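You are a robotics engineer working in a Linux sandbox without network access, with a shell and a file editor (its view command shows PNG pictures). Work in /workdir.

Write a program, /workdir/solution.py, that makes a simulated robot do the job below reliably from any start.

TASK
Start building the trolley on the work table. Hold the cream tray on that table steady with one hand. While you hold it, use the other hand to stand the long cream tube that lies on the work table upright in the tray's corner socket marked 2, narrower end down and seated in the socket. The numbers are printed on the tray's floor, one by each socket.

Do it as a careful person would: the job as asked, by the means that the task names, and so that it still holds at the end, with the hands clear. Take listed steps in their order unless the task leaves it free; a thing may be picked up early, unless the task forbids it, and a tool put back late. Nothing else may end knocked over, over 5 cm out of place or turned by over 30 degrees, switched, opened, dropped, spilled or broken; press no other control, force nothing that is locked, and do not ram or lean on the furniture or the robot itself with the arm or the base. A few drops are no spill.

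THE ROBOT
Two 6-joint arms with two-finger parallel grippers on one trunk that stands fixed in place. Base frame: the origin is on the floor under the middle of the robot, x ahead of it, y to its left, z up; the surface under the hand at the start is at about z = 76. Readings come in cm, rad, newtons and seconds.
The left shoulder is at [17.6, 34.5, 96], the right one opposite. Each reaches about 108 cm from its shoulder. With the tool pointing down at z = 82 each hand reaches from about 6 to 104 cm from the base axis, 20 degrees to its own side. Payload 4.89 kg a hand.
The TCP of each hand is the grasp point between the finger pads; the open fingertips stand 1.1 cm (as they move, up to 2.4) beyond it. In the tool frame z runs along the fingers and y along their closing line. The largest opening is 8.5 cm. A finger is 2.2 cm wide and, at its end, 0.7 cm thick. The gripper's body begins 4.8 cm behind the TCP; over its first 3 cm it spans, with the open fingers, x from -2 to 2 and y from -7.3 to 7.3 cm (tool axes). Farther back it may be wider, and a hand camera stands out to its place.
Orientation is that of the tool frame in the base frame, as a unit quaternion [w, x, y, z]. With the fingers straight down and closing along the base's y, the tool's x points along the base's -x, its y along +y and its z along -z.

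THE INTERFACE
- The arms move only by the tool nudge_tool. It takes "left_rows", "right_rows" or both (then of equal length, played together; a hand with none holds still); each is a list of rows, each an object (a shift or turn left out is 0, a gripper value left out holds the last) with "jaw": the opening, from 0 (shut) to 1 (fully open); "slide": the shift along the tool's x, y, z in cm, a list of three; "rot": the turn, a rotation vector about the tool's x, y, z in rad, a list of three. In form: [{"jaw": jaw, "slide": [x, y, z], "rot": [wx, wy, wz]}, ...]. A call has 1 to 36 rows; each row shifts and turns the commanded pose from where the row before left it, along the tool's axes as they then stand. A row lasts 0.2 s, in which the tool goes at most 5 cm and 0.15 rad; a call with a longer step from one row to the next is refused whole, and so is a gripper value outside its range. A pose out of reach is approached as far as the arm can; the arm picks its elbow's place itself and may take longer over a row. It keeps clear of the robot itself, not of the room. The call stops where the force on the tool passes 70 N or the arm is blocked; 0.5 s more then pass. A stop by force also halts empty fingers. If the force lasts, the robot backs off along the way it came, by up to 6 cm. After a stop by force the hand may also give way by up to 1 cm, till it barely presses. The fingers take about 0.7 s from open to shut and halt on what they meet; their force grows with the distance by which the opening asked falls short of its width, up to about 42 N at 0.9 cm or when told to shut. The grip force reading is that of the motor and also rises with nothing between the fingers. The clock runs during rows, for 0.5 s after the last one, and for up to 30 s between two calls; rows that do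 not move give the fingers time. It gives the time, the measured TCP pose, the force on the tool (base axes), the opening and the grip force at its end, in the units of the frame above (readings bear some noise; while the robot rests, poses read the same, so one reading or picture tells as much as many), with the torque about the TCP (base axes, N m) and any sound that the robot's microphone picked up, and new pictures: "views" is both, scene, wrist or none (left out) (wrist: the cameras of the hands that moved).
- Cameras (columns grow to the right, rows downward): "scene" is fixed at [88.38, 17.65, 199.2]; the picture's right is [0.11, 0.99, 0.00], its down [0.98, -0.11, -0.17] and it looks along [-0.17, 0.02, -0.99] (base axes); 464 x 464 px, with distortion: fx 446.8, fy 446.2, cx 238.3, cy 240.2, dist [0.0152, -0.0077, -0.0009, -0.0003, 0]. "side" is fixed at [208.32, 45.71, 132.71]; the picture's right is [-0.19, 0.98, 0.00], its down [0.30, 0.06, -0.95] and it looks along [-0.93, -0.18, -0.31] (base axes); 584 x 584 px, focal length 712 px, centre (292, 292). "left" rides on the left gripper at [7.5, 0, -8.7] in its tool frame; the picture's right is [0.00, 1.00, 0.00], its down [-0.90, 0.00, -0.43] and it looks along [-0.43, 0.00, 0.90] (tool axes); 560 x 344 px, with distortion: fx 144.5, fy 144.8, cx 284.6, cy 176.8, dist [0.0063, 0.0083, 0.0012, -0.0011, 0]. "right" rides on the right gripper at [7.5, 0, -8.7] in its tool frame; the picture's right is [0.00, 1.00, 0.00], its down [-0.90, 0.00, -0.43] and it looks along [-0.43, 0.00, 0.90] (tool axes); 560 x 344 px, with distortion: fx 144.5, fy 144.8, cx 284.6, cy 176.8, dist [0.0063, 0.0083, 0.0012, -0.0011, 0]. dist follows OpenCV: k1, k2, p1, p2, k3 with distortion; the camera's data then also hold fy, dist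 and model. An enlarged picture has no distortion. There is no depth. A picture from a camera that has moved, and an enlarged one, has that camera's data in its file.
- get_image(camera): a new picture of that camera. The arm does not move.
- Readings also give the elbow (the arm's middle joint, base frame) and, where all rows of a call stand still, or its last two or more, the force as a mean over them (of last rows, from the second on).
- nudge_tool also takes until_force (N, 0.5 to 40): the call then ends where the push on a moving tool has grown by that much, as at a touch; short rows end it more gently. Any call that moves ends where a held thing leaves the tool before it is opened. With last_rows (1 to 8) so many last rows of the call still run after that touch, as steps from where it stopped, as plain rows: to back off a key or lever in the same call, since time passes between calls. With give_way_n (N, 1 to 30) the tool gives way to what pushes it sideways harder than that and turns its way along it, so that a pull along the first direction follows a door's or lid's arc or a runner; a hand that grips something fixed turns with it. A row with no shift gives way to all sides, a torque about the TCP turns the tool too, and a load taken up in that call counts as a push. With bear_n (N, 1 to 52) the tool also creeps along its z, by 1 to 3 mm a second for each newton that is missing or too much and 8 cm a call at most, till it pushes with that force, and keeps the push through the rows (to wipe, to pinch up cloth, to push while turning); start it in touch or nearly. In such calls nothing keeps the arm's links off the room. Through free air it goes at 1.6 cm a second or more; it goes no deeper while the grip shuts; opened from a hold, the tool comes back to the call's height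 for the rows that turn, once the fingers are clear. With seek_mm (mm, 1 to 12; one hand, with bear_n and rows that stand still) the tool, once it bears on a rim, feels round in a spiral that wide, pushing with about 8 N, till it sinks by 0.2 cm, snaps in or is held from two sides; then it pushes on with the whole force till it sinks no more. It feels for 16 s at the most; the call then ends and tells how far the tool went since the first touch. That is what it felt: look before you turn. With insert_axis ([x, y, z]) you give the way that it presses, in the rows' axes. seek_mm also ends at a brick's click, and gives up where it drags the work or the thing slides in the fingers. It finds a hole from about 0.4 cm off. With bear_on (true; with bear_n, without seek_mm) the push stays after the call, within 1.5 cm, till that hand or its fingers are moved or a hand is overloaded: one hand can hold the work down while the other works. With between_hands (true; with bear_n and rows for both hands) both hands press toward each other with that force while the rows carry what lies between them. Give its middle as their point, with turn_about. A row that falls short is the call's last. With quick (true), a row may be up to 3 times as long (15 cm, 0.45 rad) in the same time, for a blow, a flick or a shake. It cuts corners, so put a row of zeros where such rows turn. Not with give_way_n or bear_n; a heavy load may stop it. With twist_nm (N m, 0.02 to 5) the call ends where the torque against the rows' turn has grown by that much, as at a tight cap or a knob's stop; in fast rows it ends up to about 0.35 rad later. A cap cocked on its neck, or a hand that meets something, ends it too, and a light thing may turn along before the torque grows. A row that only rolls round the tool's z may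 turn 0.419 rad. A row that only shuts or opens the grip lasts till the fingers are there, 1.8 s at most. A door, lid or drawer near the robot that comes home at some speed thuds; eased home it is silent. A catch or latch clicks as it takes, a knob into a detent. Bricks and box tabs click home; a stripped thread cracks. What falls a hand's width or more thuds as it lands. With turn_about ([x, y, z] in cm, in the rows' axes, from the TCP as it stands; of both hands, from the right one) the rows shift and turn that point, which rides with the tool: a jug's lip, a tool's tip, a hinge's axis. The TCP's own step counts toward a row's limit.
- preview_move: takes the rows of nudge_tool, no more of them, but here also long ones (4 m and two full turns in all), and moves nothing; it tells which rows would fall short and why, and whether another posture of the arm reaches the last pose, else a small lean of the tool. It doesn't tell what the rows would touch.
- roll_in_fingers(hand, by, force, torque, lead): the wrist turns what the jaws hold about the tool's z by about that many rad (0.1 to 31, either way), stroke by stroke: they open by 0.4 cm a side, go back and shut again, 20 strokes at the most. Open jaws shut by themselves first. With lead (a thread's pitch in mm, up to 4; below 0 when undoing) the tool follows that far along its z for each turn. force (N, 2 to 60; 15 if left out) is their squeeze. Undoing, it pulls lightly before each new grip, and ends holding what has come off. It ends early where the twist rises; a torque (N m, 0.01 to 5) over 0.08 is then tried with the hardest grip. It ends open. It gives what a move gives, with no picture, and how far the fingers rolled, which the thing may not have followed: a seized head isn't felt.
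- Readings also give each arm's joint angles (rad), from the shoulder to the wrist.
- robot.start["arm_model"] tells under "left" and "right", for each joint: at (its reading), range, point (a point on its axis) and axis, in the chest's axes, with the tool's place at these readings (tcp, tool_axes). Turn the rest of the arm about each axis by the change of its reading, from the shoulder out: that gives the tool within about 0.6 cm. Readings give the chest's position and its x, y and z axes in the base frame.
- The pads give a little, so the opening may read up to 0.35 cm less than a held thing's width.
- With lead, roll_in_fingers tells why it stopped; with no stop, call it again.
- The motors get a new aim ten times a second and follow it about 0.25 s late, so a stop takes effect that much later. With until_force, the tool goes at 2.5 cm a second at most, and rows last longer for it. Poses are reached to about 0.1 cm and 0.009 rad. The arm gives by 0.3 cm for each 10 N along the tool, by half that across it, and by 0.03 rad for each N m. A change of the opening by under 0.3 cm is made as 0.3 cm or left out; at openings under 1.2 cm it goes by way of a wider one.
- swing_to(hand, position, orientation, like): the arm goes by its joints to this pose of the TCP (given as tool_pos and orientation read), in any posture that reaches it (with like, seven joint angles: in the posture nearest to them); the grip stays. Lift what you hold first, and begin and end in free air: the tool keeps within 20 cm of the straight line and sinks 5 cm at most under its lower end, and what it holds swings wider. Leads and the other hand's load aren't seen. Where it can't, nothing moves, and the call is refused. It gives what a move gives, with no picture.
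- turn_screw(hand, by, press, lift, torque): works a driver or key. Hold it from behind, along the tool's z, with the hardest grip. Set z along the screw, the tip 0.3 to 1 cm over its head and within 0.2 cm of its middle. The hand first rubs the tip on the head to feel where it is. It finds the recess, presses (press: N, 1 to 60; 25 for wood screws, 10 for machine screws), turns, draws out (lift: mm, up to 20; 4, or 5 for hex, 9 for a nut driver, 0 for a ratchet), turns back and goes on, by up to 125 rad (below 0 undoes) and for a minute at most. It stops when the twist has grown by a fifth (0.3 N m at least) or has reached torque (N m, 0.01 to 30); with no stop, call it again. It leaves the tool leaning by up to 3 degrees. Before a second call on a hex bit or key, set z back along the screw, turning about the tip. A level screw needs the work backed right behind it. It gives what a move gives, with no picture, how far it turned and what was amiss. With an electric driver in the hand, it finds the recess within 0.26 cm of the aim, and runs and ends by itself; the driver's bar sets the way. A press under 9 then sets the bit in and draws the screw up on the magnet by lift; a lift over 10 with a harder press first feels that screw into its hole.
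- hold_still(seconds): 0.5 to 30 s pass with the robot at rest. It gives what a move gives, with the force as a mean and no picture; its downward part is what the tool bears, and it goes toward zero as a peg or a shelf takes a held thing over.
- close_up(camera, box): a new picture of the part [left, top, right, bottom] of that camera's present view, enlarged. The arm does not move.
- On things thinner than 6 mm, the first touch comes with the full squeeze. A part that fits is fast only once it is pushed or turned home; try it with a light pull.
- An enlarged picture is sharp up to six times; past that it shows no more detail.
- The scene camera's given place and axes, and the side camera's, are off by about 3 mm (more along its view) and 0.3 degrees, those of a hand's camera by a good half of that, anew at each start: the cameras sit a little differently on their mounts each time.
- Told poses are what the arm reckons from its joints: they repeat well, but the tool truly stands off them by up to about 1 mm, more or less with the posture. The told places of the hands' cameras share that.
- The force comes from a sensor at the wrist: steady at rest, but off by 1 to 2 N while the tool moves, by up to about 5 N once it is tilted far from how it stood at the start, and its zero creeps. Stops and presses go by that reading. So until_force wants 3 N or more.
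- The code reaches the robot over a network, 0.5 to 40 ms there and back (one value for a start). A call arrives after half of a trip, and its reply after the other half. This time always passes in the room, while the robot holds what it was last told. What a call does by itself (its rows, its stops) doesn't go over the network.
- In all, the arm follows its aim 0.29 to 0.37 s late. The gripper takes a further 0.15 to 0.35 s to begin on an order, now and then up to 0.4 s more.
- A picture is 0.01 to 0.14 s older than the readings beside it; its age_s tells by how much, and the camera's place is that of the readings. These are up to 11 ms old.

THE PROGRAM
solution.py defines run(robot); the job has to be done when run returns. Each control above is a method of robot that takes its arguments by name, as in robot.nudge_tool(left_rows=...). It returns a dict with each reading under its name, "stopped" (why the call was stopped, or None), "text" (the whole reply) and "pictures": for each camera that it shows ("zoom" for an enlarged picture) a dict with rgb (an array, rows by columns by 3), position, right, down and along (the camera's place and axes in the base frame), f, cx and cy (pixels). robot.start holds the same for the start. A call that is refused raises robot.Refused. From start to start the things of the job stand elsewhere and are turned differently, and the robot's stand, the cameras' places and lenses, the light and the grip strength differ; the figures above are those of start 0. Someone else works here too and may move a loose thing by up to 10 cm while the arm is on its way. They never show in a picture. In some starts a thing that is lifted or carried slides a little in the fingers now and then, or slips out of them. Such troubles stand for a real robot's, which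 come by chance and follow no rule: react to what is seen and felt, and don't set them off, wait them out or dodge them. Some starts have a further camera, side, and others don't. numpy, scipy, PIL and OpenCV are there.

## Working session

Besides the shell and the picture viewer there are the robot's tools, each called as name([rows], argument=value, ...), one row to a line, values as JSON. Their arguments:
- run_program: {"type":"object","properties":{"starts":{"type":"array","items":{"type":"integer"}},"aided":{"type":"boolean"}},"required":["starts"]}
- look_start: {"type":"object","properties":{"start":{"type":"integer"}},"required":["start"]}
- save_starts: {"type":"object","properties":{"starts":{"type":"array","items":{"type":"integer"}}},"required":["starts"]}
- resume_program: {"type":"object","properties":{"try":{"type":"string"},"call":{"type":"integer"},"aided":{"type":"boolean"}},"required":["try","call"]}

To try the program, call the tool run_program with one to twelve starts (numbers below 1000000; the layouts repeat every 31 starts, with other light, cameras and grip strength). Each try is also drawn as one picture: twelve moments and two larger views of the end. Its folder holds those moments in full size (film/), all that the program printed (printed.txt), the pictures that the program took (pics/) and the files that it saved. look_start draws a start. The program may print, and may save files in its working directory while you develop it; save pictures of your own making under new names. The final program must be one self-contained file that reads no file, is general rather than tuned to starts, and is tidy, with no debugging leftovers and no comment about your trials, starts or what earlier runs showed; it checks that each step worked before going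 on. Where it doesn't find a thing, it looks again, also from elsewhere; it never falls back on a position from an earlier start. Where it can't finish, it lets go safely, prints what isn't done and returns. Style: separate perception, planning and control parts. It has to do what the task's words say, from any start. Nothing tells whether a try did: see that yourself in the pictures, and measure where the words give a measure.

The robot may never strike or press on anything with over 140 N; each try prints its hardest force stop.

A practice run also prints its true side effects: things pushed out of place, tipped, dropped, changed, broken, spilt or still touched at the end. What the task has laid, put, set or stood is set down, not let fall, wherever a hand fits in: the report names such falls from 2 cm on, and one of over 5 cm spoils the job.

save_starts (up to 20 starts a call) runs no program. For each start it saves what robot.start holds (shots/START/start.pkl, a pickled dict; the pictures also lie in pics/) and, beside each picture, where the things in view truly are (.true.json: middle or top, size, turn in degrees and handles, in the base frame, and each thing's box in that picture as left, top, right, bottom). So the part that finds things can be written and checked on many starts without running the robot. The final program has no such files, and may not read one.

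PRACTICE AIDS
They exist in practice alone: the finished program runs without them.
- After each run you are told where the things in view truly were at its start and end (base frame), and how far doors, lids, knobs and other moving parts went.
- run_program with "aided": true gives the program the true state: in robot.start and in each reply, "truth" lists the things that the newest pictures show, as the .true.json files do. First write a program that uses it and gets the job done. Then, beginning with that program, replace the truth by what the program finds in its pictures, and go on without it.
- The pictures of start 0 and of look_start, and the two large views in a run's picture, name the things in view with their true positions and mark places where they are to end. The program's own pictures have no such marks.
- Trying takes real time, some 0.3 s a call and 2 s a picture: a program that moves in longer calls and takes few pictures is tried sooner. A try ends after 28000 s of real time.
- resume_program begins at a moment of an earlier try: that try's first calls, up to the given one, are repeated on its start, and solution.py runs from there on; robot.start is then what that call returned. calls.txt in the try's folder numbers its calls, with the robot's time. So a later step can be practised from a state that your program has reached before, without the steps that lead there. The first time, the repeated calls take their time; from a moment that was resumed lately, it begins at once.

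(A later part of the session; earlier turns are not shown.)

run_program(starts=[9,10,11,13,14,15,17,18,19,21], aided=true)

```text
start 9: the program ran to its end; ended at 215 s after 111 calls; force stops 0; side effects: none; picture: runs/017_start9/film.png
truly, at the start (base frame, cm): base tray middle [102.5, 20.8, 78.3], turned -113.0 degrees; trolley post middle [75.2, -20.1, 77.7], turned -124.0 degrees; base tray socket number 2 top [73.0, 15.5, 78.5], turned -113.0 degrees
truly, at the end (base frame, cm): base tray middle [102.5, 21.0, 78.3], turned -113.0 degrees; trolley post middle [73.0, 15.7, 95.5], turned 153.0 degrees; base tray socket number 2 top [73.0, 15.7, 78.5], turned -113.0 degrees
MODE drop
[([81.9, 18.2, 81.1], -108.0)]
Trying again: the tube is no longer where it was seen.
RESULT None

start 10: the program ran to its end; ended at 131 s after 61 calls; force stops 0; side effects: none; picture: runs/017_start10/film.png
truly, at the start (base frame, cm): base tray middle [66.7, 20.5, 78.3], turned 74.0 degrees; trolley post middle [50.2, -30.1, 77.7], turned -124.0 degrees; base tray socket number 2 top [95.3, 29.3, 78.5], turned 74.0 degrees
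truly, at the end (base frame, cm): base tray middle [66.7, 20.5, 78.3], turned 74.0 degrees; trolley post middle [95.3, 29.3, 95.5], turned -13.0 degrees; base tray socket number 2 top [95.3, 29.3, 78.5], turned 74.0 degrees
MODE in
[([60.7, 22.1, 78.9], -70.0)]
RESULT None

start 11: the program ran to its end; ended at 283 s after 137 calls; force stops 0; side effects: none; picture: runs/017_start11/film.png
truly, at the start (base frame, cm): base tray middle [90.3, 41.1, 78.3], turned -47.0 degrees; trolley post middle [75.2, -15.1, 77.7], turned -124.0 degrees; base tray socket number 2 top [83.5, 11.9, 78.5], turned -47.0 degrees
truly, at the end (base frame, cm): base tray middle [90.4, 41.3, 78.3], turned -46.0 degrees; trolley post middle [84.0, 12.0, 95.5], turned -175.0 degrees; base tray socket number 2 top [84.0, 12.0, 78.5], turned -46.0 degrees
MODE drop
[([86.4, 28.0, 80.5], 9.0)]
Trying again: the tube is no longer where it was seen.
Trying again: the left hand was stopped: stopped in row 6 (left hand): the held thing left the tool; the comma
Trying again: the tube is no longer where it was seen.
Trying again: the left hand was stopped: stopped in row 7 (left hand): the held thing left the tool; the comma
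RESULT None

start 13: the program ran to its end; ended at 297 s after 146 calls; force stops 0; side effects: none; picture: runs/017_start13/film.png
truly, at the start (base frame, cm): base tray middle [74.5, 30.5, 78.3], turned -159.0 degrees; trolley post middle [70.2, -15.1, 77.7], turned -124.0 degrees; base tray socket number 2 top [50.3, 48.1, 78.5], turned -159.0 degrees
truly, at the end (base frame, cm): base tray middle [74.4, 30.3, 78.3], turned -160.0 degrees; trolley post middle [50.3, 48.0, 95.5], turned 31.0 degrees; base tray socket number 2 top [50.3, 48.0, 78.5], turned -160.0 degrees
setup the tube is no longer where it was seen
setup the tube is no longer where it was seen
setup the right hand was stopped: stopped in row 7 (right hand): the held thing left the tool; the commanded p
setup the tube is no longer where it was seen
MODE in
[([74.0, 31.2, 78.9], -6.0)]
Trying again: the left hand was stopped: stopped in row 6 (left hand): the held thing left the tool; the comma
Trying again: the left hand didn't arrive: stopped in row 5 (left hand): the held thing left the tool; the com
RESULT None

start 14: the program ran to its end; ended at 168 s after 76 calls; force stops 0; side effects: none; picture: runs/017_start14/film.png
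truly, at the start (base frame, cm): base tray middle [65.9, 18.8, 78.3], turned 76.0 degrees; trolley post middle [50.2, -30.1, 77.7], turned -124.0 degrees; base tray socket number 2 top [94.1, 28.8, 78.5], turned 76.0 degrees
truly, at the end (base frame, cm): base tray middle [65.9, 18.8, 78.3], turned 76.0 degrees; trolley post middle [94.1, 28.9, 95.5], turned -10.0 degrees; base tray socket number 2 top [94.1, 28.9, 78.5], turned 76.0 degrees
setup the tube is no longer where it was seen
MODE in
[([71.7, 19.5, 78.8], 96.0)]
RESULT None

start 15: the program ran to its end; ended at 279 s after 136 calls; force stops 0; side effects: none; picture: runs/017_start15/film.png
truly, at the start (base frame, cm): base tray middle [63.5, 16.4, 78.3], turned 100.0 degrees; trolley post middle [50.2, -30.1, 77.7], turned -124.0 degrees; base tray socket number 2 top [85.3, 37.0, 78.5], turned 100.0 degrees
truly, at the end (base frame, cm): base tray middle [63.4, 16.3, 78.3], turned 100.0 degrees; trolley post middle [85.1, 37.0, 95.5], turned -57.0 degrees; base tray socket number 2 top [85.1, 37.0, 78.5], turned 100.0 degrees
setup the left hand was stopped: stopped in row 7 (left hand): the held thing left the tool; the commanded pos
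MODE in
[([63.6, 15.3, 78.8], 109.0)]
Trying again: the left hand didn't arrive: stopped in row 5 (left hand): the held thing left the tool; the com
Trying again: the left hand didn't arrive: stopped in row 8 (left hand): the held thing left the tool; the com
Trying again: the tube isn't seen in the left hand.
RESULT None

start 17: the program ran to its end; ended at 338 s after 173 calls; force stops 0; side effects: none; picture: runs/017_start17/film.png
truly, at the start (base frame, cm): base tray middle [78.5, 46.1, 78.3], turned 33.0 degrees; trolley post middle [75.2, -10.1, 77.7], turned -124.0 degrees; base tray socket number 2 top [105.9, 34.0, 78.5], turned 33.0 degrees
truly, at the end (base frame, cm): base tray middle [78.7, 46.2, 78.3], turned 33.0 degrees; trolley post middle [106.1, 34.2, 95.5], turned -175.0 degrees; base tray socket number 2 top [106.1, 34.2, 78.5], turned 33.0 degrees
setup the right hand was stopped: stopped in row 5 (right hand): the held thing left the tool; the commanded p
setup the right hand didn't arrive: stopped in row 6 (right hand): the held thing left the tool; the commanded
setup the left hand was stopped: stopped in row 7 (left hand): the held thing left the tool; the commanded pos
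setup the left hand was stopped: stopped in row 6 (left hand): the held thing left the tool; the commanded pos
setup the left hand was stopped: stopped in row 6 (left hand): the held thing left the tool; the commanded pos
MODE drop
[([80.5, -5.7, 77.8], -134.0)]
Trying again: the left hand was stopped: stopped in row 6 (left hand): the held thing left the tool; the comma
Trying again: the left hand was stopped: stopped in row 5 (left hand): the held thing left the tool; the comma
RESULT None

start 18: the program ran to its end; ended at 128 s after 60 calls; force stops 0; side effects: none; picture: runs/017_start18/film.png
truly, at the start (base frame, cm): base tray middle [84.2, 24.4, 78.3], turned 100.0 degrees; trolley post middle [80.2, -20.1, 77.7], turned -124.0 degrees; base tray socket number 2 top [105.9, 45.1, 78.5], turned 100.0 degrees
truly, at the end (base frame, cm): base tray middle [84.1, 24.4, 78.3], turned 100.0 degrees; trolley post middle [105.8, 45.1, 95.5], turned -5.0 degrees; base tray socket number 2 top [105.8, 45.1, 78.5], turned 100.0 degrees
MODE in
[([80.8, 22.5, 78.9], 142.0)]
RESULT None

start 19: the program ran to its end; ended at 125 s after 60 calls; force stops 0; side effects: none; picture: runs/017_start19/film.png
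truly, at the start (base frame, cm): base tray middle [94.5, 38.7, 78.3], turned 153.0 degrees; trolley post middle [80.2, -15.1, 77.7], turned -124.0 degrees; base tray socket number 2 top [91.0, 68.4, 78.5], turned 153.0 degrees
truly, at the end (base frame, cm): base tray middle [94.5, 38.7, 78.3], turned 153.0 degrees; trolley post middle [91.0, 68.5, 95.5], turned -3.0 degrees; base tray socket number 2 top [91.0, 68.5, 78.5], turned 153.0 degrees
MODE drop
[([75.0, 26.0, 81.4], 172.0)]
RESULT None

start 21: the program ran to its end; ended at 134 s after 63 calls; force stops 0; side effects: none; picture: runs/017_start21/film.png
truly, at the start (base frame, cm): base tray middle [73.8, 10.7, 78.3], turned 77.0 degrees; trolley post middle [50.2, -30.1, 77.7], turned -124.0 degrees; base tray socket number 2 top [101.9, 21.0, 78.5], turned 77.0 degrees
truly, at the end (base frame, cm): base tray middle [73.8, 10.7, 78.3], turned 77.0 degrees; trolley post middle [101.9, 21.0, 95.5], turned -14.0 degrees; base tray socket number 2 top [101.9, 21.0, 78.5], turned 77.0 degrees
MODE in
[([67.8, 15.7, 78.8], -79.0)]
RESULT None
```

```bash
cd /workdir; grep -B2 "left the tool" runs/017_start17/log.txt | grep "|" | cut -c1-130; for s in 9 11 13 14; do echo == $s; grep -B4 "no longer" runs/017_start$s/log.txt | grep -v "# pic" | cut -c1-190; done; grep -B7 "isn't seen" runs/017_start15/log.txt | cut -c1-190
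```

```text
  | t=32.7 right n=3 [75.15, -9.98, 78.82] F=[-0.7, 0.1, 1.1] w=3.43 g=31.7 
  | t=34.0 right n=7 [75.08, -9.95, 83.99] F=[-0.8, -0.5, 0.0] w=0.0 g=25.0 stopped in row 5 (right hand): the held 
  | t=65.3 right n=6 [74.44, -11.03, 87.69] F=[-1.2, 0.1, -0.7] w=3.43 g=31.8 
| t=66.9 right n=36 [76.76, -7.27, 89.47] F=[-0.8, 0.0, 0.0] w=0.0 g=25.4 stopped in row 6 (right hand): the held  heard: thud
  | t=95.3 left n=3 [79.79, -4.78, 78.76] F=[-1.2, 0.8, 1.9] w=3.46 g=31.9 
  | t=97.2 left n=7 [79.79, -4.8, 87.86] F=[-1.0, 0.8, 0.5] w=2.38 g=0.0 stopped in row 7 (left hand): the held t
  | t=124.3 left n=3 [79.94, -5.19, 78.77] F=[-1.0, 0.2, 1.4] w=3.43 g=31.8 
  | t=126.0 left n=6 [79.88, -5.18, 87.47] F=[-1.5, 0.4, 0.9] w=0.0 g=23.5 stopped in row 6 (left hand): the held t
  | t=153.0 left n=3 [80.1, -5.31, 78.71] F=[-1.1, 0.7, 2.5] w=3.43 g=32.3 
  | t=154.6 left n=7 [80.08, -5.29, 85.87] F=[-0.8, 0.4, 0.5] w=0.0 g=26.0 stopped in row 6 (left hand): the held t
    | t=222.7 left n=3 [63.08, 3.51, 78.67] F=[2.0, -0.9, 0.3] w=3.46 g=31.5 
    | t=224.2 left n=6 [63.01, 3.5, 86.72] F=[2.0, -1.1, 0.3] w=0.0 g=26.0 stopped in row 6 (left hand): the held t
    | t=251.8 left n=3 [62.94, 3.61, 78.74] F=[1.9, -0.7, 0.0] w=3.43 g=31.9 
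    | t=253.1 left n=6 [62.89, 3.55, 85.21] F=[2.2, -1.2, 0.0] w=2.38 g=0.0 stopped in row 5 (left hand): the held t
== 9
  | t=71.3 left n=7 [81.91, 18.08, 82.15] F=[0.4, 0.2, 0.1] w=8.52 g=0.1 
    refine -> Fit(Tube([97.75 12.75 78.57],[ 0.938 -0.316 -0.142]) body=38/38:0.10 spigot=9/12:0.57 collar=0/0:2.00 tip=5/11:1.10 butt=0/0:2.00)
  tube_under -> None
Trying again: the tube is no longer where it was seen.
== 11
  | t=66.8 left n=8 [86.14, 28.14, 81.57] F=[-2.1, 1.7, 1.1] w=8.52 g=0.1 
    refine -> Fit(Tube([91.24 44.2  78.61],[ 0.302  0.947 -0.106]) body=38/38:0.08 spigot=9/12:0.60 collar=0/0:2.00 tip=4/11:1.29 butt=0/0:2.00)
  tube_under -> None
Trying again: the tube is no longer where it was seen.
--
  | t=122.5 left n=8 [86.03, 28.61, 81.53] F=[-1.7, 1.4, 0.5] w=8.48 g=0.0 
    refine -> Fit(Tube([90.98 44.63 78.61],[ 0.289  0.952 -0.104]) body=38/38:0.06 spigot=9/12:0.66 collar=0/0:2.00 tip=4/11:1.29 butt=0/0:2.00)
  tube_under -> None
Trying again: the tube is no longer where it was seen.
== 13
  | t=25.3 right n=12 [70.3, -15.06, 82.23] F=[-1.0, -1.8, -0.2] w=5.04 g=0.0 
    refine -> Fit(Tube([55.94 -2.42 77.64],[-0.78   0.625  0.001]) body=29/33:0.30 spigot=0/0:2.00 collar=1/12:1.93 tip=0/0:2.00 butt=0/11:2.00)
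  tube_under -> None
setup the tube is no longer where it was seen
--
  | t=51.4 left n=8 [66.84, -11.05, 78.77] F=[0.2, 1.5, 1.3] w=5.04 g=0.1 
    refine -> Fit(Tube([54.   -0.68 77.44],[-0.777  0.629  0.001]) body=37/37:0.06 spigot=0/6:2.00 collar=0/0:2.00 tip=0/0:2.00 butt=0/0:2.00)
  tube_under -> None
setup the tube is no longer where it was seen
--
  | t=105.2 left n=8 [66.3, -11.3, 78.78] F=[0.4, 1.7, 1.3] w=5.04 g=0.0 
    refine -> Fit(Tube([53.47 -1.16 77.43],[-0.782  0.623  0.002]) body=36/36:0.06 spigot=2/8:1.76 collar=0/0:2.00 tip=0/0:2.00 butt=0/0:2.00)
  tube_under -> None
setup the tube is no longer where it was seen
== 14
  | t=30.6 left n=8 [50.24, -30.15, 78.74] F=[-1.6, 0.8, 0.5] w=5.04 g=0.0 
    refine -> Fit(Tube([ 36.12 -20.57  77.93],[-0.828  0.56  -0.002]) body=38/38:0.05 spigot=0/0:2.00 collar=12/12:0.03 tip=0/0:2.00 butt=4/4:0.06)
  tube_under -> None
setup the tube is no longer where it was seen
      # pic 36 left f=275
      refine -> Fit(Tube([79.06 28.79 88.01],[0.646 0.763 0.019]) body=23/24:0.28 spigot=12/12:0.10 collar=0/0:2.00 tip=3/11:1.57 butt=0/0:2.00)
      # pic 37 left f=144
      refine -> Fit(Tube([82.08 32.58 85.03],[ 0.63   0.752 -0.195]) body=17/38:1.24 spigot=8/12:0.93 collar=0/0:2.00 tip=10/11:0.65 butt=0/0:2.00)
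      # pic 38 left f=276
      refine -> Fit(Tube([81.63 31.85 85.89],[ 0.633  0.754 -0.173]) body=20/36:0.98 spigot=3/12:1.56 collar=0/0:2.00 tip=5/11:1.16 butt=0/0:2.00)
    tube_in -> None
Trying again: the tube isn't seen in the left hand.
```

```bash
cd /workdir/dev; ls; wc -l parts/*; cat parts/00_head.py parts/10_geometry.py
```

```text
_built.py
build.py
col.py
common.py
dbg.py
dbg2.py
ed.py
exp1.py
exp2.py
exp3.py
exp4.py
exp5.py
feas.py
kin0.py
meas.py
parts
pr.py
t_dig.py
t_off.py
t_plan.py
t_plan2.py
t_plan3.py
t_ring.py
t_rough.py
t_rough_lib.py
t_seat.py
t_wrist.py
viz.py
   38 parts/00_head.py
  191 parts/10_geometry.py
  601 parts/20_perception.py
  447 parts/30_planning.py
   58 parts/40_control.py
  349 parts/50_job.py
 1684 total
"""Stand the trolley's tube in socket 2 of its tray while the other hand holds the tray.

The file has five parts: geometry, perception, planning, control and the job itself.
Lengths are in cm, angles in rad, forces in N, and places in the robot's base frame.
"""
import contextlib
import itertools
from dataclasses import dataclass, replace

import cv2
import numpy as np
from scipy import ndimage
from scipy.optimize import least_squares
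from scipy.spatial.transform import Rotation

HANDS = ("left", "right")
UP = np.array([0.0, 0.0, 1.0])
WANTED_SOCKET = 2

TABLE_Z = 76.0
TUBE_LENGTH = 34.0
TUBE_RADIUS = 1.765
SPIGOT_LENGTH = 2.0
SPIGOT_RADIUS = 1.565
SOCKET_GRID = (16.5, 25.0)      # half distances between the sockets
MOUTH_RADIUS = 1.72
CHAMFER = 0.12
FLOOR_Z = TABLE_Z + 1.1         # the tray's floor
RIM_Z = TABLE_Z + 4.5
WALL_MIDDLE = 0.7               # how far a wall's middle stands outside the socket grid
WALL_OUTSIDE = 1.57             # and its outer face
FULL_OPENING = 8.5


class Trouble(Exception):
    """A step did not work; the message says what was seen or felt."""


# ======================================================================================
# Geometry
# ======================================================================================

def unit(vector):
    return vector / np.linalg.norm(vector)


def level(angle):
    """The horizontal unit vector with this azimuth."""
    return np.array([np.cos(angle), np.sin(angle), 0.0])


def azimuth(vector):
    return float(np.arctan2(vector[1], vector[0]))


def angle_between(a, b):
    return float(np.arccos(np.clip(unit(a) @ unit(b), -1.0, 1.0)))


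def turn_matrix(rotation_vector):
    return Rotation.from_rotvec(rotation_vector).as_matrix()


def turn_onto(a, b):
    """The least rotation that takes the direction a to the direction b."""
    axis = np.cross(a, b)
    size = np.linalg.norm(axis)
    return np.eye(3) if size < 1e-9 else turn_matrix(axis / size * angle_between(a, b))


def segment_distances(a0, a1, b0, b1):
    """The distance of every segment a0-a1 from every segment b0-b1."""
    u, v = (a1 - a0)[:, None], (b1 - b0)[None]
    w = a0[:, None] - b0[None]
    uu, vv, uv = (u * u).sum(-1) + 1e-9, (v * v).sum(-1) + 1e-9, (u * v).sum(-1)
    uw, vw = (u * w).sum(-1), (v * w).sum(-1)
    s = np.clip((uv * vw - vv * uw) / (uu * vv - uv * uv + 1e-9), 0, 1)
    t = np.clip((uv * s + vw) / vv, 0, 1)
    s = np.clip((uv * t - uw) / uu, 0, 1)
    return np.linalg.norm(w + s[..., None] * u - t[..., None] * v, axis=-1)


def capsule_gap(first, second):
    """The least gap between two sets of capsules, each a row of end, end, radius."""
    distances = segment_distances(first[:, :3], first[:, 3:6], second[:, :3], second[:, 3:6])
    return float((distances - first[:, 6, None] - second[None, :, 6]).min())


def capsule(a, b, radius):
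    return np.concatenate([a, b, [radius]])


@dataclass(frozen=True, eq=False)
class Pose:
    """A place and a rotation matrix whose columns are the tool's axes."""
    place: np.ndarray
    axes: np.ndarray

    def __matmul__(self, other):
        return Pose(self.place + self.axes @ other.place, self.axes @ other.axes)

    def inverse(self):
        return Pose(-self.axes.T @ self.place, self.axes.T)

    def shifted(self, shift):
        return Pose(self.place + shift, self.axes)

    def turned(self, turn, about):
        return Pose(about + turn @ (self.place - about), turn @ self.axes)

    def step_to(self, other):
        """The shift and the rotation vector, both in this pose's axes, that lead to other."""
        return (self.axes.T @ (other.place - self.place),
                Rotation.from_matrix(self.axes.T @ other.axes).as_rotvec())

    def line_to(self, other, stride):
        """Poses along the straight line to other, no more than stride apart."""
        shift, turn = self.step_to(other)
        count = int(max(np.linalg.norm(shift) / stride, np.linalg.norm(turn) / 0.08)) + 1
        return [Pose(self.place + self.axes @ shift * k, self.axes @ turn_matrix(turn * k))
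                for k in np.arange(1, count + 1) / count]

    def sweep_to(self, other, arch, long_way):
        """Poses on an arch to other that turn about the vertical and tilt no more than needed."""
        turn = other.axes @ self.axes.T
        yaw = np.arctan2(turn[1, 0] - turn[0, 1], turn[0, 0] + turn[1, 1])
        tilt = Rotation.from_matrix(turn_matrix(-yaw * UP) @ turn).as_rotvec()
        yaw -= long_way * np.copysign(2 * np.pi, yaw)
        return [Pose(self.place + k * (other.place - self.place) + arch * np.sin(np.pi * k) * UP,
                     turn_matrix(k * yaw * UP) @ turn_matrix(k * tilt) @ self.axes)
                for k in np.linspace(0, 1, 25)]


@dataclass(frozen=True, eq=False)
class Tube:
    """The middle of the tube's narrow end, and the direction in which that end points."""
    tip: np.ndarray
    heading: np.ndarray

    def at(self, distance):
        """The point on the axis at this distance from the tip."""
        return self.tip - distance * self.heading

    @property
    def middle(self):
        return self.at(TUBE_LENGTH / 2)

    def points(self, first=0.0, last=TUBE_LENGTH):
        """Points along the axis between two distances from the tip."""
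        return self.at(np.linspace(first, last, 18)[:, None])

    def flipped(self):
        return Tube(self.at(TUBE_LENGTH), -self.heading)

    def seen_from(self, pose):
        return Tube(pose.axes.T @ (self.tip - pose.place), pose.axes.T @ self.heading)

    def carried_by(self, pose):
        return Tube(pose.place + pose.axes @ self.tip, pose.axes @ self.heading)

    def distance_to(self, other):
        """How far the end that differs most lies from the other tube's."""
        return max(np.linalg.norm(self.at(d) - other.at(d)) for d in (0, TUBE_LENGTH))

    def body(self):
        return capsule(self.at(1.0), self.at(TUBE_LENGTH - 1.0), TUBE_RADIUS)[None]


def lying_tube(middle, angle):
    heading = level(angle)
    centre = np.array([middle[0], middle[1], TABLE_Z + TUBE_RADIUS])
    return Tube(centre + heading * TUBE_LENGTH / 2, heading)


@dataclass(frozen=True, eq=False)
class Tray:
    """The tray's middle at rim height, its turn, and which corner is the wanted socket."""
    middle: np.ndarray
    yaw: float
    wanted: int = 0

    CORNER_SIGNS = np.array([[1, -1], [1, 1], [-1, 1], [-1, -1]])

    @property
    def axes(self):
        return np.column_stack([level(self.yaw), level(self.yaw + np.pi / 2), UP])

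    def outward(self, local):
        """Base-frame places of points given in the tray's own axes, from the rim down."""
        return self.middle + np.asarray(local, float) @ self.axes.T

    @property
    def corners(self):
        return self.outward(np.c_[self.CORNER_SIGNS * SOCKET_GRID, np.zeros(4)])

    @property
    def socket(self):
        return self.corners[self.wanted]

    def moved(self, shift, turn=0.0):
        return replace(self, middle=self.middle + [shift[0], shift[1], 0.0], yaw=self.yaw + turn)

    def distance_to(self, other):
        return float(np.linalg.norm(self.corners - other.corners, axis=1).max())

    def distance_outside(self, points):
        """How far points lie outside the tray's outline, seen from above; negative inside."""
        excess = np.abs(((points - self.middle) @ self.axes)[..., :2]) - SOCKET_GRID
        outside = np.linalg.norm(np.maximum(excess, 0), axis=-1)
        return outside + np.minimum(excess.max(-1), 0) - WALL_OUTSIDE

    def resting(self, tube):
        """The tube as it rests on the table, in the tray or across its walls."""
        heading = level(azimuth(tube.heading))
        stations = np.linspace(-TUBE_LENGTH / 2, TUBE_LENGTH / 2, 69)
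        outside = self.distance_outside(tube.middle + stations[:, None] * heading)
        support = np.select([outside > 0, outside > -WALL_OUTSIDE], [TABLE_Z, RIM_Z - 0.2], FLOOR_Z)
        slopes = np.linspace(-0.3, 0.3, 121)
        heights = (support - slopes[:, None] * stations).max(1) + TUBE_RADIUS
        best = np.argmin(heights + 0.01 * abs(slopes))
        heading = unit(heading + slopes[best] * UP)
        return Tube(np.r_[tube.middle[:2], heights[best]] + heading * TUBE_LENGTH / 2, heading)

    def walls(self):
        """The four walls as capsules that reach up to the rim."""
        ends = self.outward(np.c_[self.CORNER_SIGNS * np.add(SOCKET_GRID, 0.4), [-1.7] * 4])
        return np.array([capsule(ends[k - 1], ends[k], 1.7) for k in range(4)])
```

```bash
cd /workdir/dev; sed -n 1,330p parts/20_perception.py
```

```text
# ======================================================================================
# Perception
# ======================================================================================

CHART_CELL = 0.5
CHART_X, CHART_Y = np.arange(0, 150, CHART_CELL), np.arange(-100, 120, CHART_CELL)
FINGER_SLOPE = 0.09     # a hand camera sees its own gripper from this far down its picture
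CLEAR_EDGE = 0.15       # a relative step in brightness or colour that is an edge beyond doubt
FAINT_EDGE = 0.035
OPEN_GAP = 0.5          # a band this much darker than its sides is a gap


@dataclass(frozen=True, eq=False)
class Lens:
    """Where a camera stands, and how it maps places to pixels."""
    pose: Pose
    focal: np.ndarray
    centre: np.ndarray
    distortion: np.ndarray
    size: np.ndarray
    on_hand: bool

    @staticmethod
    def of(picture, camera):
        axes = np.column_stack([picture[name] for name in ("right", "down", "along")])
        return Lens(Pose(np.array(picture["position"]), axes),
                    np.array([picture["f"], picture.get("fy", picture["f"])]),
                    np.array([picture["cx"], picture["cy"]]) - 0.5,
                    np.array(picture.get("dist", np.zeros(5))),
                    np.array(picture["rgb"].shape[1::-1]), camera in HANDS)

    def project(self, points):
        """The pixels of points, and whether each one is in view."""
        local = (points - self.pose.place) @ self.pose.axes
        depth = np.maximum(local[..., 2], 1e-3)
        x, y = local[..., 0] / depth, local[..., 1] / depth
        r2 = x * x + y * y
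        seen = (r2 < 5.0) & (local[..., 2] > 1.0) & (y < (FINGER_SLOPE if self.on_hand else np.inf))
        if self.distortion.any():
            k1, k2, p1, p2, k3 = self.distortion
            r2 = np.minimum(r2, 5.0)
            gain = 1 + r2 * (k1 + r2 * (k2 + r2 * k3))
            x, y = (x * gain + 2 * p1 * x * y + p2 * (r2 + 2 * x * x),
                    y * gain + 2 * p2 * x * y + p1 * (r2 + 2 * y * y))
        pixels = np.stack([x, y], -1) * self.focal + self.centre
        seen &= ((pixels > 2) & (pixels < self.size - 3)).all(-1)
        return np.clip(pixels, -1e4, 1e4), seen

    def box(self, points, margin):
        """The part of the picture that holds the points in view and a margin, or None."""
        pixels, seen = self.project(points)
        if not seen.any():
            return None
        depths = ((points[seen] - self.pose.place) @ self.pose.axes)[:, 2:]
        pad = margin * self.focal / depths
        low = np.maximum((pixels[seen] - pad).min(0), 0)
        high = np.minimum((pixels[seen] + pad).max(0), self.size - 1)
        return [int(value) for value in (*low, *np.ceil(high))]


class View:
    """A picture as brightness and warmth (red less blue), with its lens."""

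    def __init__(self, picture, camera):
        self.camera, self.lens = camera, Lens.of(picture, camera)
        rgb = picture["rgb"].astype(np.float32)
        self.channels = np.dstack([rgb.mean(2) + 8, rgb[..., 0] - rgb[..., 2]])

    @property
    def eye(self):
        return self.lens.pose.place

    def sample(self, pixels):
        """The channels at a two-dimensional array of pixels."""
        return cv2.remap(self.channels, pixels.astype(np.float32), None, cv2.INTER_LINEAR,
                         borderMode=cv2.BORDER_REPLICATE)

    def gradients(self, blur):
        """Both channels' sharp slopes along both picture axes, as steps relative to the brightness."""
        blurred = [cv2.GaussianBlur(self.channels, (0, 0), size) for size in (blur, 3 * blur)]
        narrow, wide = (np.stack(np.gradient(image, axis=(1, 0)), -1) for image in blurred)
        sharpness = 1 - (np.linalg.norm(wide, axis=(2, 3), keepdims=True)
                         / (np.linalg.norm(narrow, axis=(2, 3), keepdims=True) + 1e-6))
        return narrow * np.maximum(sharpness, 0) * 4 * blur / blurred[1][..., :1, None]


# ---- Outlines: the edges that a thing shows to an eye, for any values of its unknowns -----

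def circle(centre, radius, first, second, angles):
    """Points and tangents of circles in the plane of first and second."""
    cosine, sine = np.cos(angles)[..., None], np.sin(angles)[..., None]
    first, second = first[..., None, :], second[..., None, :]
    return (centre[..., None, :] + radius * (cosine * first + sine * second),
            cosine * second - sine * first)


def joined(parts):
    """One array of points and one of tangents from several pairs of them."""
    pairs = [np.broadcast_arrays(*part) for part in parts]
    return tuple(np.concatenate(arrays, -2) for arrays in zip(*pairs))


class TubeOutline:
    """A tube near a guess. Unknowns: shifts along it, sideways and deep; turns in the last two."""

    BODY = np.linspace(SPIGOT_LENGTH + 0.3, TUBE_LENGTH - SPIGOT_LENGTH, 44)
    SPIGOT = np.linspace(0.25, SPIGOT_LENGTH - 0.6, 6)
    SIDES = ((BODY, TUBE_RADIUS), (SPIGOT, SPIGOT_RADIUS), (TUBE_LENGTH - SPIGOT, TUBE_RADIUS))
    ARC = np.linspace(-1.0, 1.0, 11)
    PARTS = np.repeat(["body", "spigot", "collar", "tip", "butt"],
                      [2 * len(stations) for stations, _ in SIDES] + 2 * [len(ARC)])

    def __init__(self, guess, deep, pivot=TUBE_LENGTH / 2):
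        self.guess, self.pivot = guess, pivot
        sideways = unit(np.cross(deep, guess.heading))
        self.frame = np.array([guess.heading, sideways, np.cross(guess.heading, sideways)])

    def thing(self, values):
        heading = self.guess.heading + values[..., 3:] @ self.frame[1:]
        heading = heading / np.linalg.norm(heading, axis=-1, keepdims=True)
        pivot = self.guess.at(self.pivot) + values[..., :3] @ self.frame
        return Tube(pivot + self.pivot * heading, heading)

    def edges(self, values, eye):
        tube = self.thing(values)
        beyond = ((eye - tube.tip) * tube.heading).sum(-1, keepdims=True)
        near = eye - tube.tip - beyond * tube.heading
        distance = np.linalg.norm(near, axis=-1, keepdims=True) + 1e-6
        near = near / distance
        side = np.cross(tube.heading, near)
        parts = []
        for stations, radius in self.SIDES:
            graze = np.minimum(radius / distance, 0.99)
            for sign in (1, -1):
                start = tube.tip + radius * (graze * near + sign * np.sqrt(1 - graze ** 2) * side)
                parts.append((start[..., None, :] - stations[:, None] * tube.heading[..., None, :],
                              tube.heading[..., None, :]))
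        for end, radius, face_seen in ((tube.tip, SPIGOT_RADIUS, beyond > 0),
                                       (tube.at(TUBE_LENGTH), TUBE_RADIUS, beyond < -TUBE_LENGTH)):
            parts.append(circle(end, radius, np.where(face_seen, -near, near), side, self.ARC))
        return joined(parts)


class TrayOutline:
    """A tray near a guess. Unknowns: two shifts and a turn."""

    RING = np.linspace(0, 2 * np.pi, 20, endpoint=False)
    WALL = np.linspace(-0.82, 0.82, 32)
    PARTS = np.repeat(["ring", "wall"], [4 * len(RING), 4 * len(WALL)])

    def __init__(self, guess):
        self.guess = guess

    def thing(self, values):
        return self.guess.moved(values[:2], values[2])

    def edges(self, values, eye):
        middle = self.guess.middle + values[..., :2] @ np.eye(3)[:2]
        yaw = self.guess.yaw + values[..., 2]
        x = np.stack([np.cos(yaw), np.sin(yaw), 0 * yaw], -1)
        y = np.cross(UP, x)
        parts = [circle(middle + a * x + b * y, MOUTH_RADIUS, x, y, self.RING)
                 for a, b in Tray.CORNER_SIGNS * SOCKET_GRID]
        for out, along, (reach, span) in ((x, y, SOCKET_GRID), (-x, y, SOCKET_GRID),
                                          (y, x, SOCKET_GRID[::-1]), (-y, x, SOCKET_GRID[::-1])):
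            face = middle + (reach + WALL_OUTSIDE) * out
            face_seen = ((eye - face) * out).sum(-1, keepdims=True) > 0
            face = face - np.where(face_seen, RIM_Z - TABLE_Z - 0.3, 0.7) * UP
            parts.append((face[..., None, :] + span * self.WALL[:, None] * along[..., None, :],
                          along[..., None, :]))
        return joined(parts)


class WallsOutline(TrayOutline):
    """A tray's walls alone."""

    RING = np.zeros(0)
    PARTS = np.repeat("wall", 4 * len(TrayOutline.WALL))


class MouthOutline:
    """A socket's chamfered mouth near a guess. Unknowns: shifts across and along the sight line."""

    RING = np.linspace(0, 2 * np.pi, 60, endpoint=False)
    FAR_SIDE = np.linspace(-1.5, 1.5, 30)
    PARTS = np.repeat(["ring", "bore"], [len(RING), len(FAR_SIDE)])

    def __init__(self, guess, eye):
        self.guess = guess
        self.away = level(azimuth(guess - eye))
        self.sideways = np.cross(UP, self.away)
        self.frame = np.array([self.away, self.sideways, unit(guess - eye)])

    def thing(self, values):
        return self.guess + values @ self.frame

    def edges(self, values, eye):
        centre = self.thing(values)
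        return joined([circle(centre, MOUTH_RADIUS, self.away, self.sideways, self.RING),
                       circle(centre - CHAMFER * UP, MOUTH_RADIUS - CHAMFER, self.away,
                              self.sideways, self.FAR_SIDE)])


# ---- Fitting outlines to the edges in pictures --------------------------------------------

@dataclass(frozen=True, eq=False)
class Fit:
    """A fitted thing, which points of its outline were in view, and how far each missed an edge."""
    thing: object
    parts: np.ndarray
    seen: np.ndarray
    misses: np.ndarray

    def _misses(self, parts):
        return self.misses[self.seen & np.isin(self.parts, parts)]

    def count(self, *parts):
        return int((self._misses(parts) < 1.2).sum())

    def share(self, *parts):
        return self.count(*parts) / max(1, len(self._misses(parts)))

    def error(self, *parts):
        """The mean miss in pixels, a point with no edge counting as two."""
        misses = np.minimum(self._misses(parts), 2.0)
        return float(misses.mean()) if len(misses) else 2.0


def edges_in(view, outline, values):
    """An outline's pixels, its normals there, and which of them are in view."""
    points, tangents = outline.edges(values, view.eye)
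    pixels, seen = view.lens.project(points)
    along = view.lens.project(points + 0.02 * tangents)[0] - pixels
    along /= np.linalg.norm(along, axis=-1, keepdims=True) + 1e-9
    return pixels, along[..., ::-1] * [1, -1], seen


def grid_of(*spans):
    """All combinations of values within +-reach, for pairs of reach and step."""
    return np.array(list(itertools.product(
        *(np.arange(-round(reach / step), round(reach / step) + 1) * step for reach, step in spans))))


def scan(view, outline, candidates, blur):
    """How well each candidate's outline lies on edges; a part counts by the root of its size."""
    gradients = view.gradients(blur)
    parts = [outline.PARTS == name for name in np.unique(outline.PARTS)]
    scores = []
    for some in np.array_split(candidates, len(candidates) // 2000 + 1):
        pixels, normals, seen = edges_in(view, outline, some)
        columns, rows = np.moveaxis(np.rint(pixels * seen[..., None]).astype(int), -1, 0)
        steps = np.linalg.norm((gradients[rows, columns] * normals[..., None, :]).sum(-1), axis=-1)
        steps = np.tanh(steps / CLEAR_EDGE) * seen
        scores.append(sum(np.sqrt(part.sum()) * steps[:, part].sum(1)
                          / np.maximum(seen[:, part].sum(1), 0.3 * part.sum()) for part in parts))
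    return np.concatenate(scores)


def nearest_edges(view, pixels, normals, reach):
    """For each pixel, how far along its normal the likeliest edge lies, and its height."""
    offsets = np.arange(-reach - 7, reach + 7.1, 0.5)
    line = pixels[:, None] + offsets[:, None] * normals[:, None]
    along = normals[:, None, ::-1] * [1, -1]
    profile = np.mean([view.sample(line + k * along) for k in (-2, -1, 0, 1, 2)], axis=0)
    narrow, wide = (np.linalg.norm(ndimage.gaussian_filter1d(profile, blur, axis=1, order=1), axis=-1)
                    for blur in (2.0, 6.0))
    steps = 8.5 * np.maximum(narrow - wide, 0) / profile[..., 0].mean(1, keepdims=True)
    peaks = ((steps >= np.roll(steps, 1, 1)) & (steps > np.roll(steps, -1, 1)) & (abs(offsets) <= reach)
             & (steps > 0.3 * ndimage.maximum_filter1d(steps, 17, axis=1)))
    best = np.argmax(peaks * steps * np.exp(-(offsets / reach) ** 2), axis=1)
    rows = np.arange(len(best))
    before, top, after = (steps[rows, best + k] for k in (-1, 0, 1))
    between = 0.25 * (before - after) / np.minimum(before - 2 * top + after, -1e-9)
    return offsets[best] + np.clip(between, -0.25, 0.25), top * peaks[rows, best]


def refine(view, outline, start, spreads, reach=5.0, hidden=None):
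    """Draws an outline onto the edges near it; spreads tell how well each unknown is known."""
    values = start = np.zeros(len(spreads)) + start
    for width in (reach, max(0.6 * reach, 2.0), 2.0, 2.0):
        pixels, normals, seen = edges_in(view, outline, values)
        if hidden:
            seen &= ~hidden(outline.edges(values, view.eye)[0], view.eye)
        offsets, steps = nearest_edges(view, pixels, normals, width)
        weights = seen * (steps > FAINT_EDGE) * np.sqrt(np.minimum(steps / CLEAR_EDGE, 1))

        def misses(trial):
            moved = view.lens.project(outline.edges(trial, view.eye)[0])[0]
            return ((moved - pixels) * normals).sum(1) - offsets

        def residuals(trial):
            miss = misses(trial) / (0.3 * width)
            pulls = weights * 0.3 * width * np.sign(miss) * np.sqrt(np.log1p(miss ** 2))
            return np.r_[pulls, (trial - start) / spreads]

        values = least_squares(residuals, values, x_scale=spreads, max_nfev=12).x
    return Fit(outline.thing(values), outline.PARTS, seen,
               np.where(weights > 0, abs(misses(values)), np.inf))


def search(view, outline, spans, spreads, blur=2.0, hidden=None):
    """The best fit of an outline within spans of its guess."""
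    candidates = grid_of(*spans)
    start = candidates[np.argmax(scan(view, outline, candidates, blur))]
    return refine(view, outline, start, spreads, 2.5 * blur, hidden)


# ---- The table as seen from above ---------------------------------------------------------

def box_kernel(length, width, angle, offset=0.0, reach=36.0):
    """The chart cells of a turned rectangle, set off sideways from the kernel's middle."""
    steps = np.arange(-reach, reach + 0.01, CHART_CELL)
    x, y = np.meshgrid(steps, steps, indexing="ij")
    along, across = x * np.cos(angle) + y * np.sin(angle), y * np.cos(angle) - x * np.sin(angle)
    inside = (np.clip((length / 2 - abs(along)) / CHART_CELL + 0.5, 0, 1)
              * np.clip((width / 2 - abs(across - offset)) / CHART_CELL + 0.5, 0, 1))
    return inside.astype(np.float32)


def mean_over(image, kernel):
    return cv2.filter2D(image.astype(np.float32), -1, kernel / kernel.sum(),
                        borderType=cv2.BORDER_CONSTANT)


class Chart:
    """A view laid out on a level plane, with colours taken relative to the table's."""

    def __init__(self, view, height):
        x, y = np.meshgrid(CHART_X, CHART_Y, indexing="ij")
```

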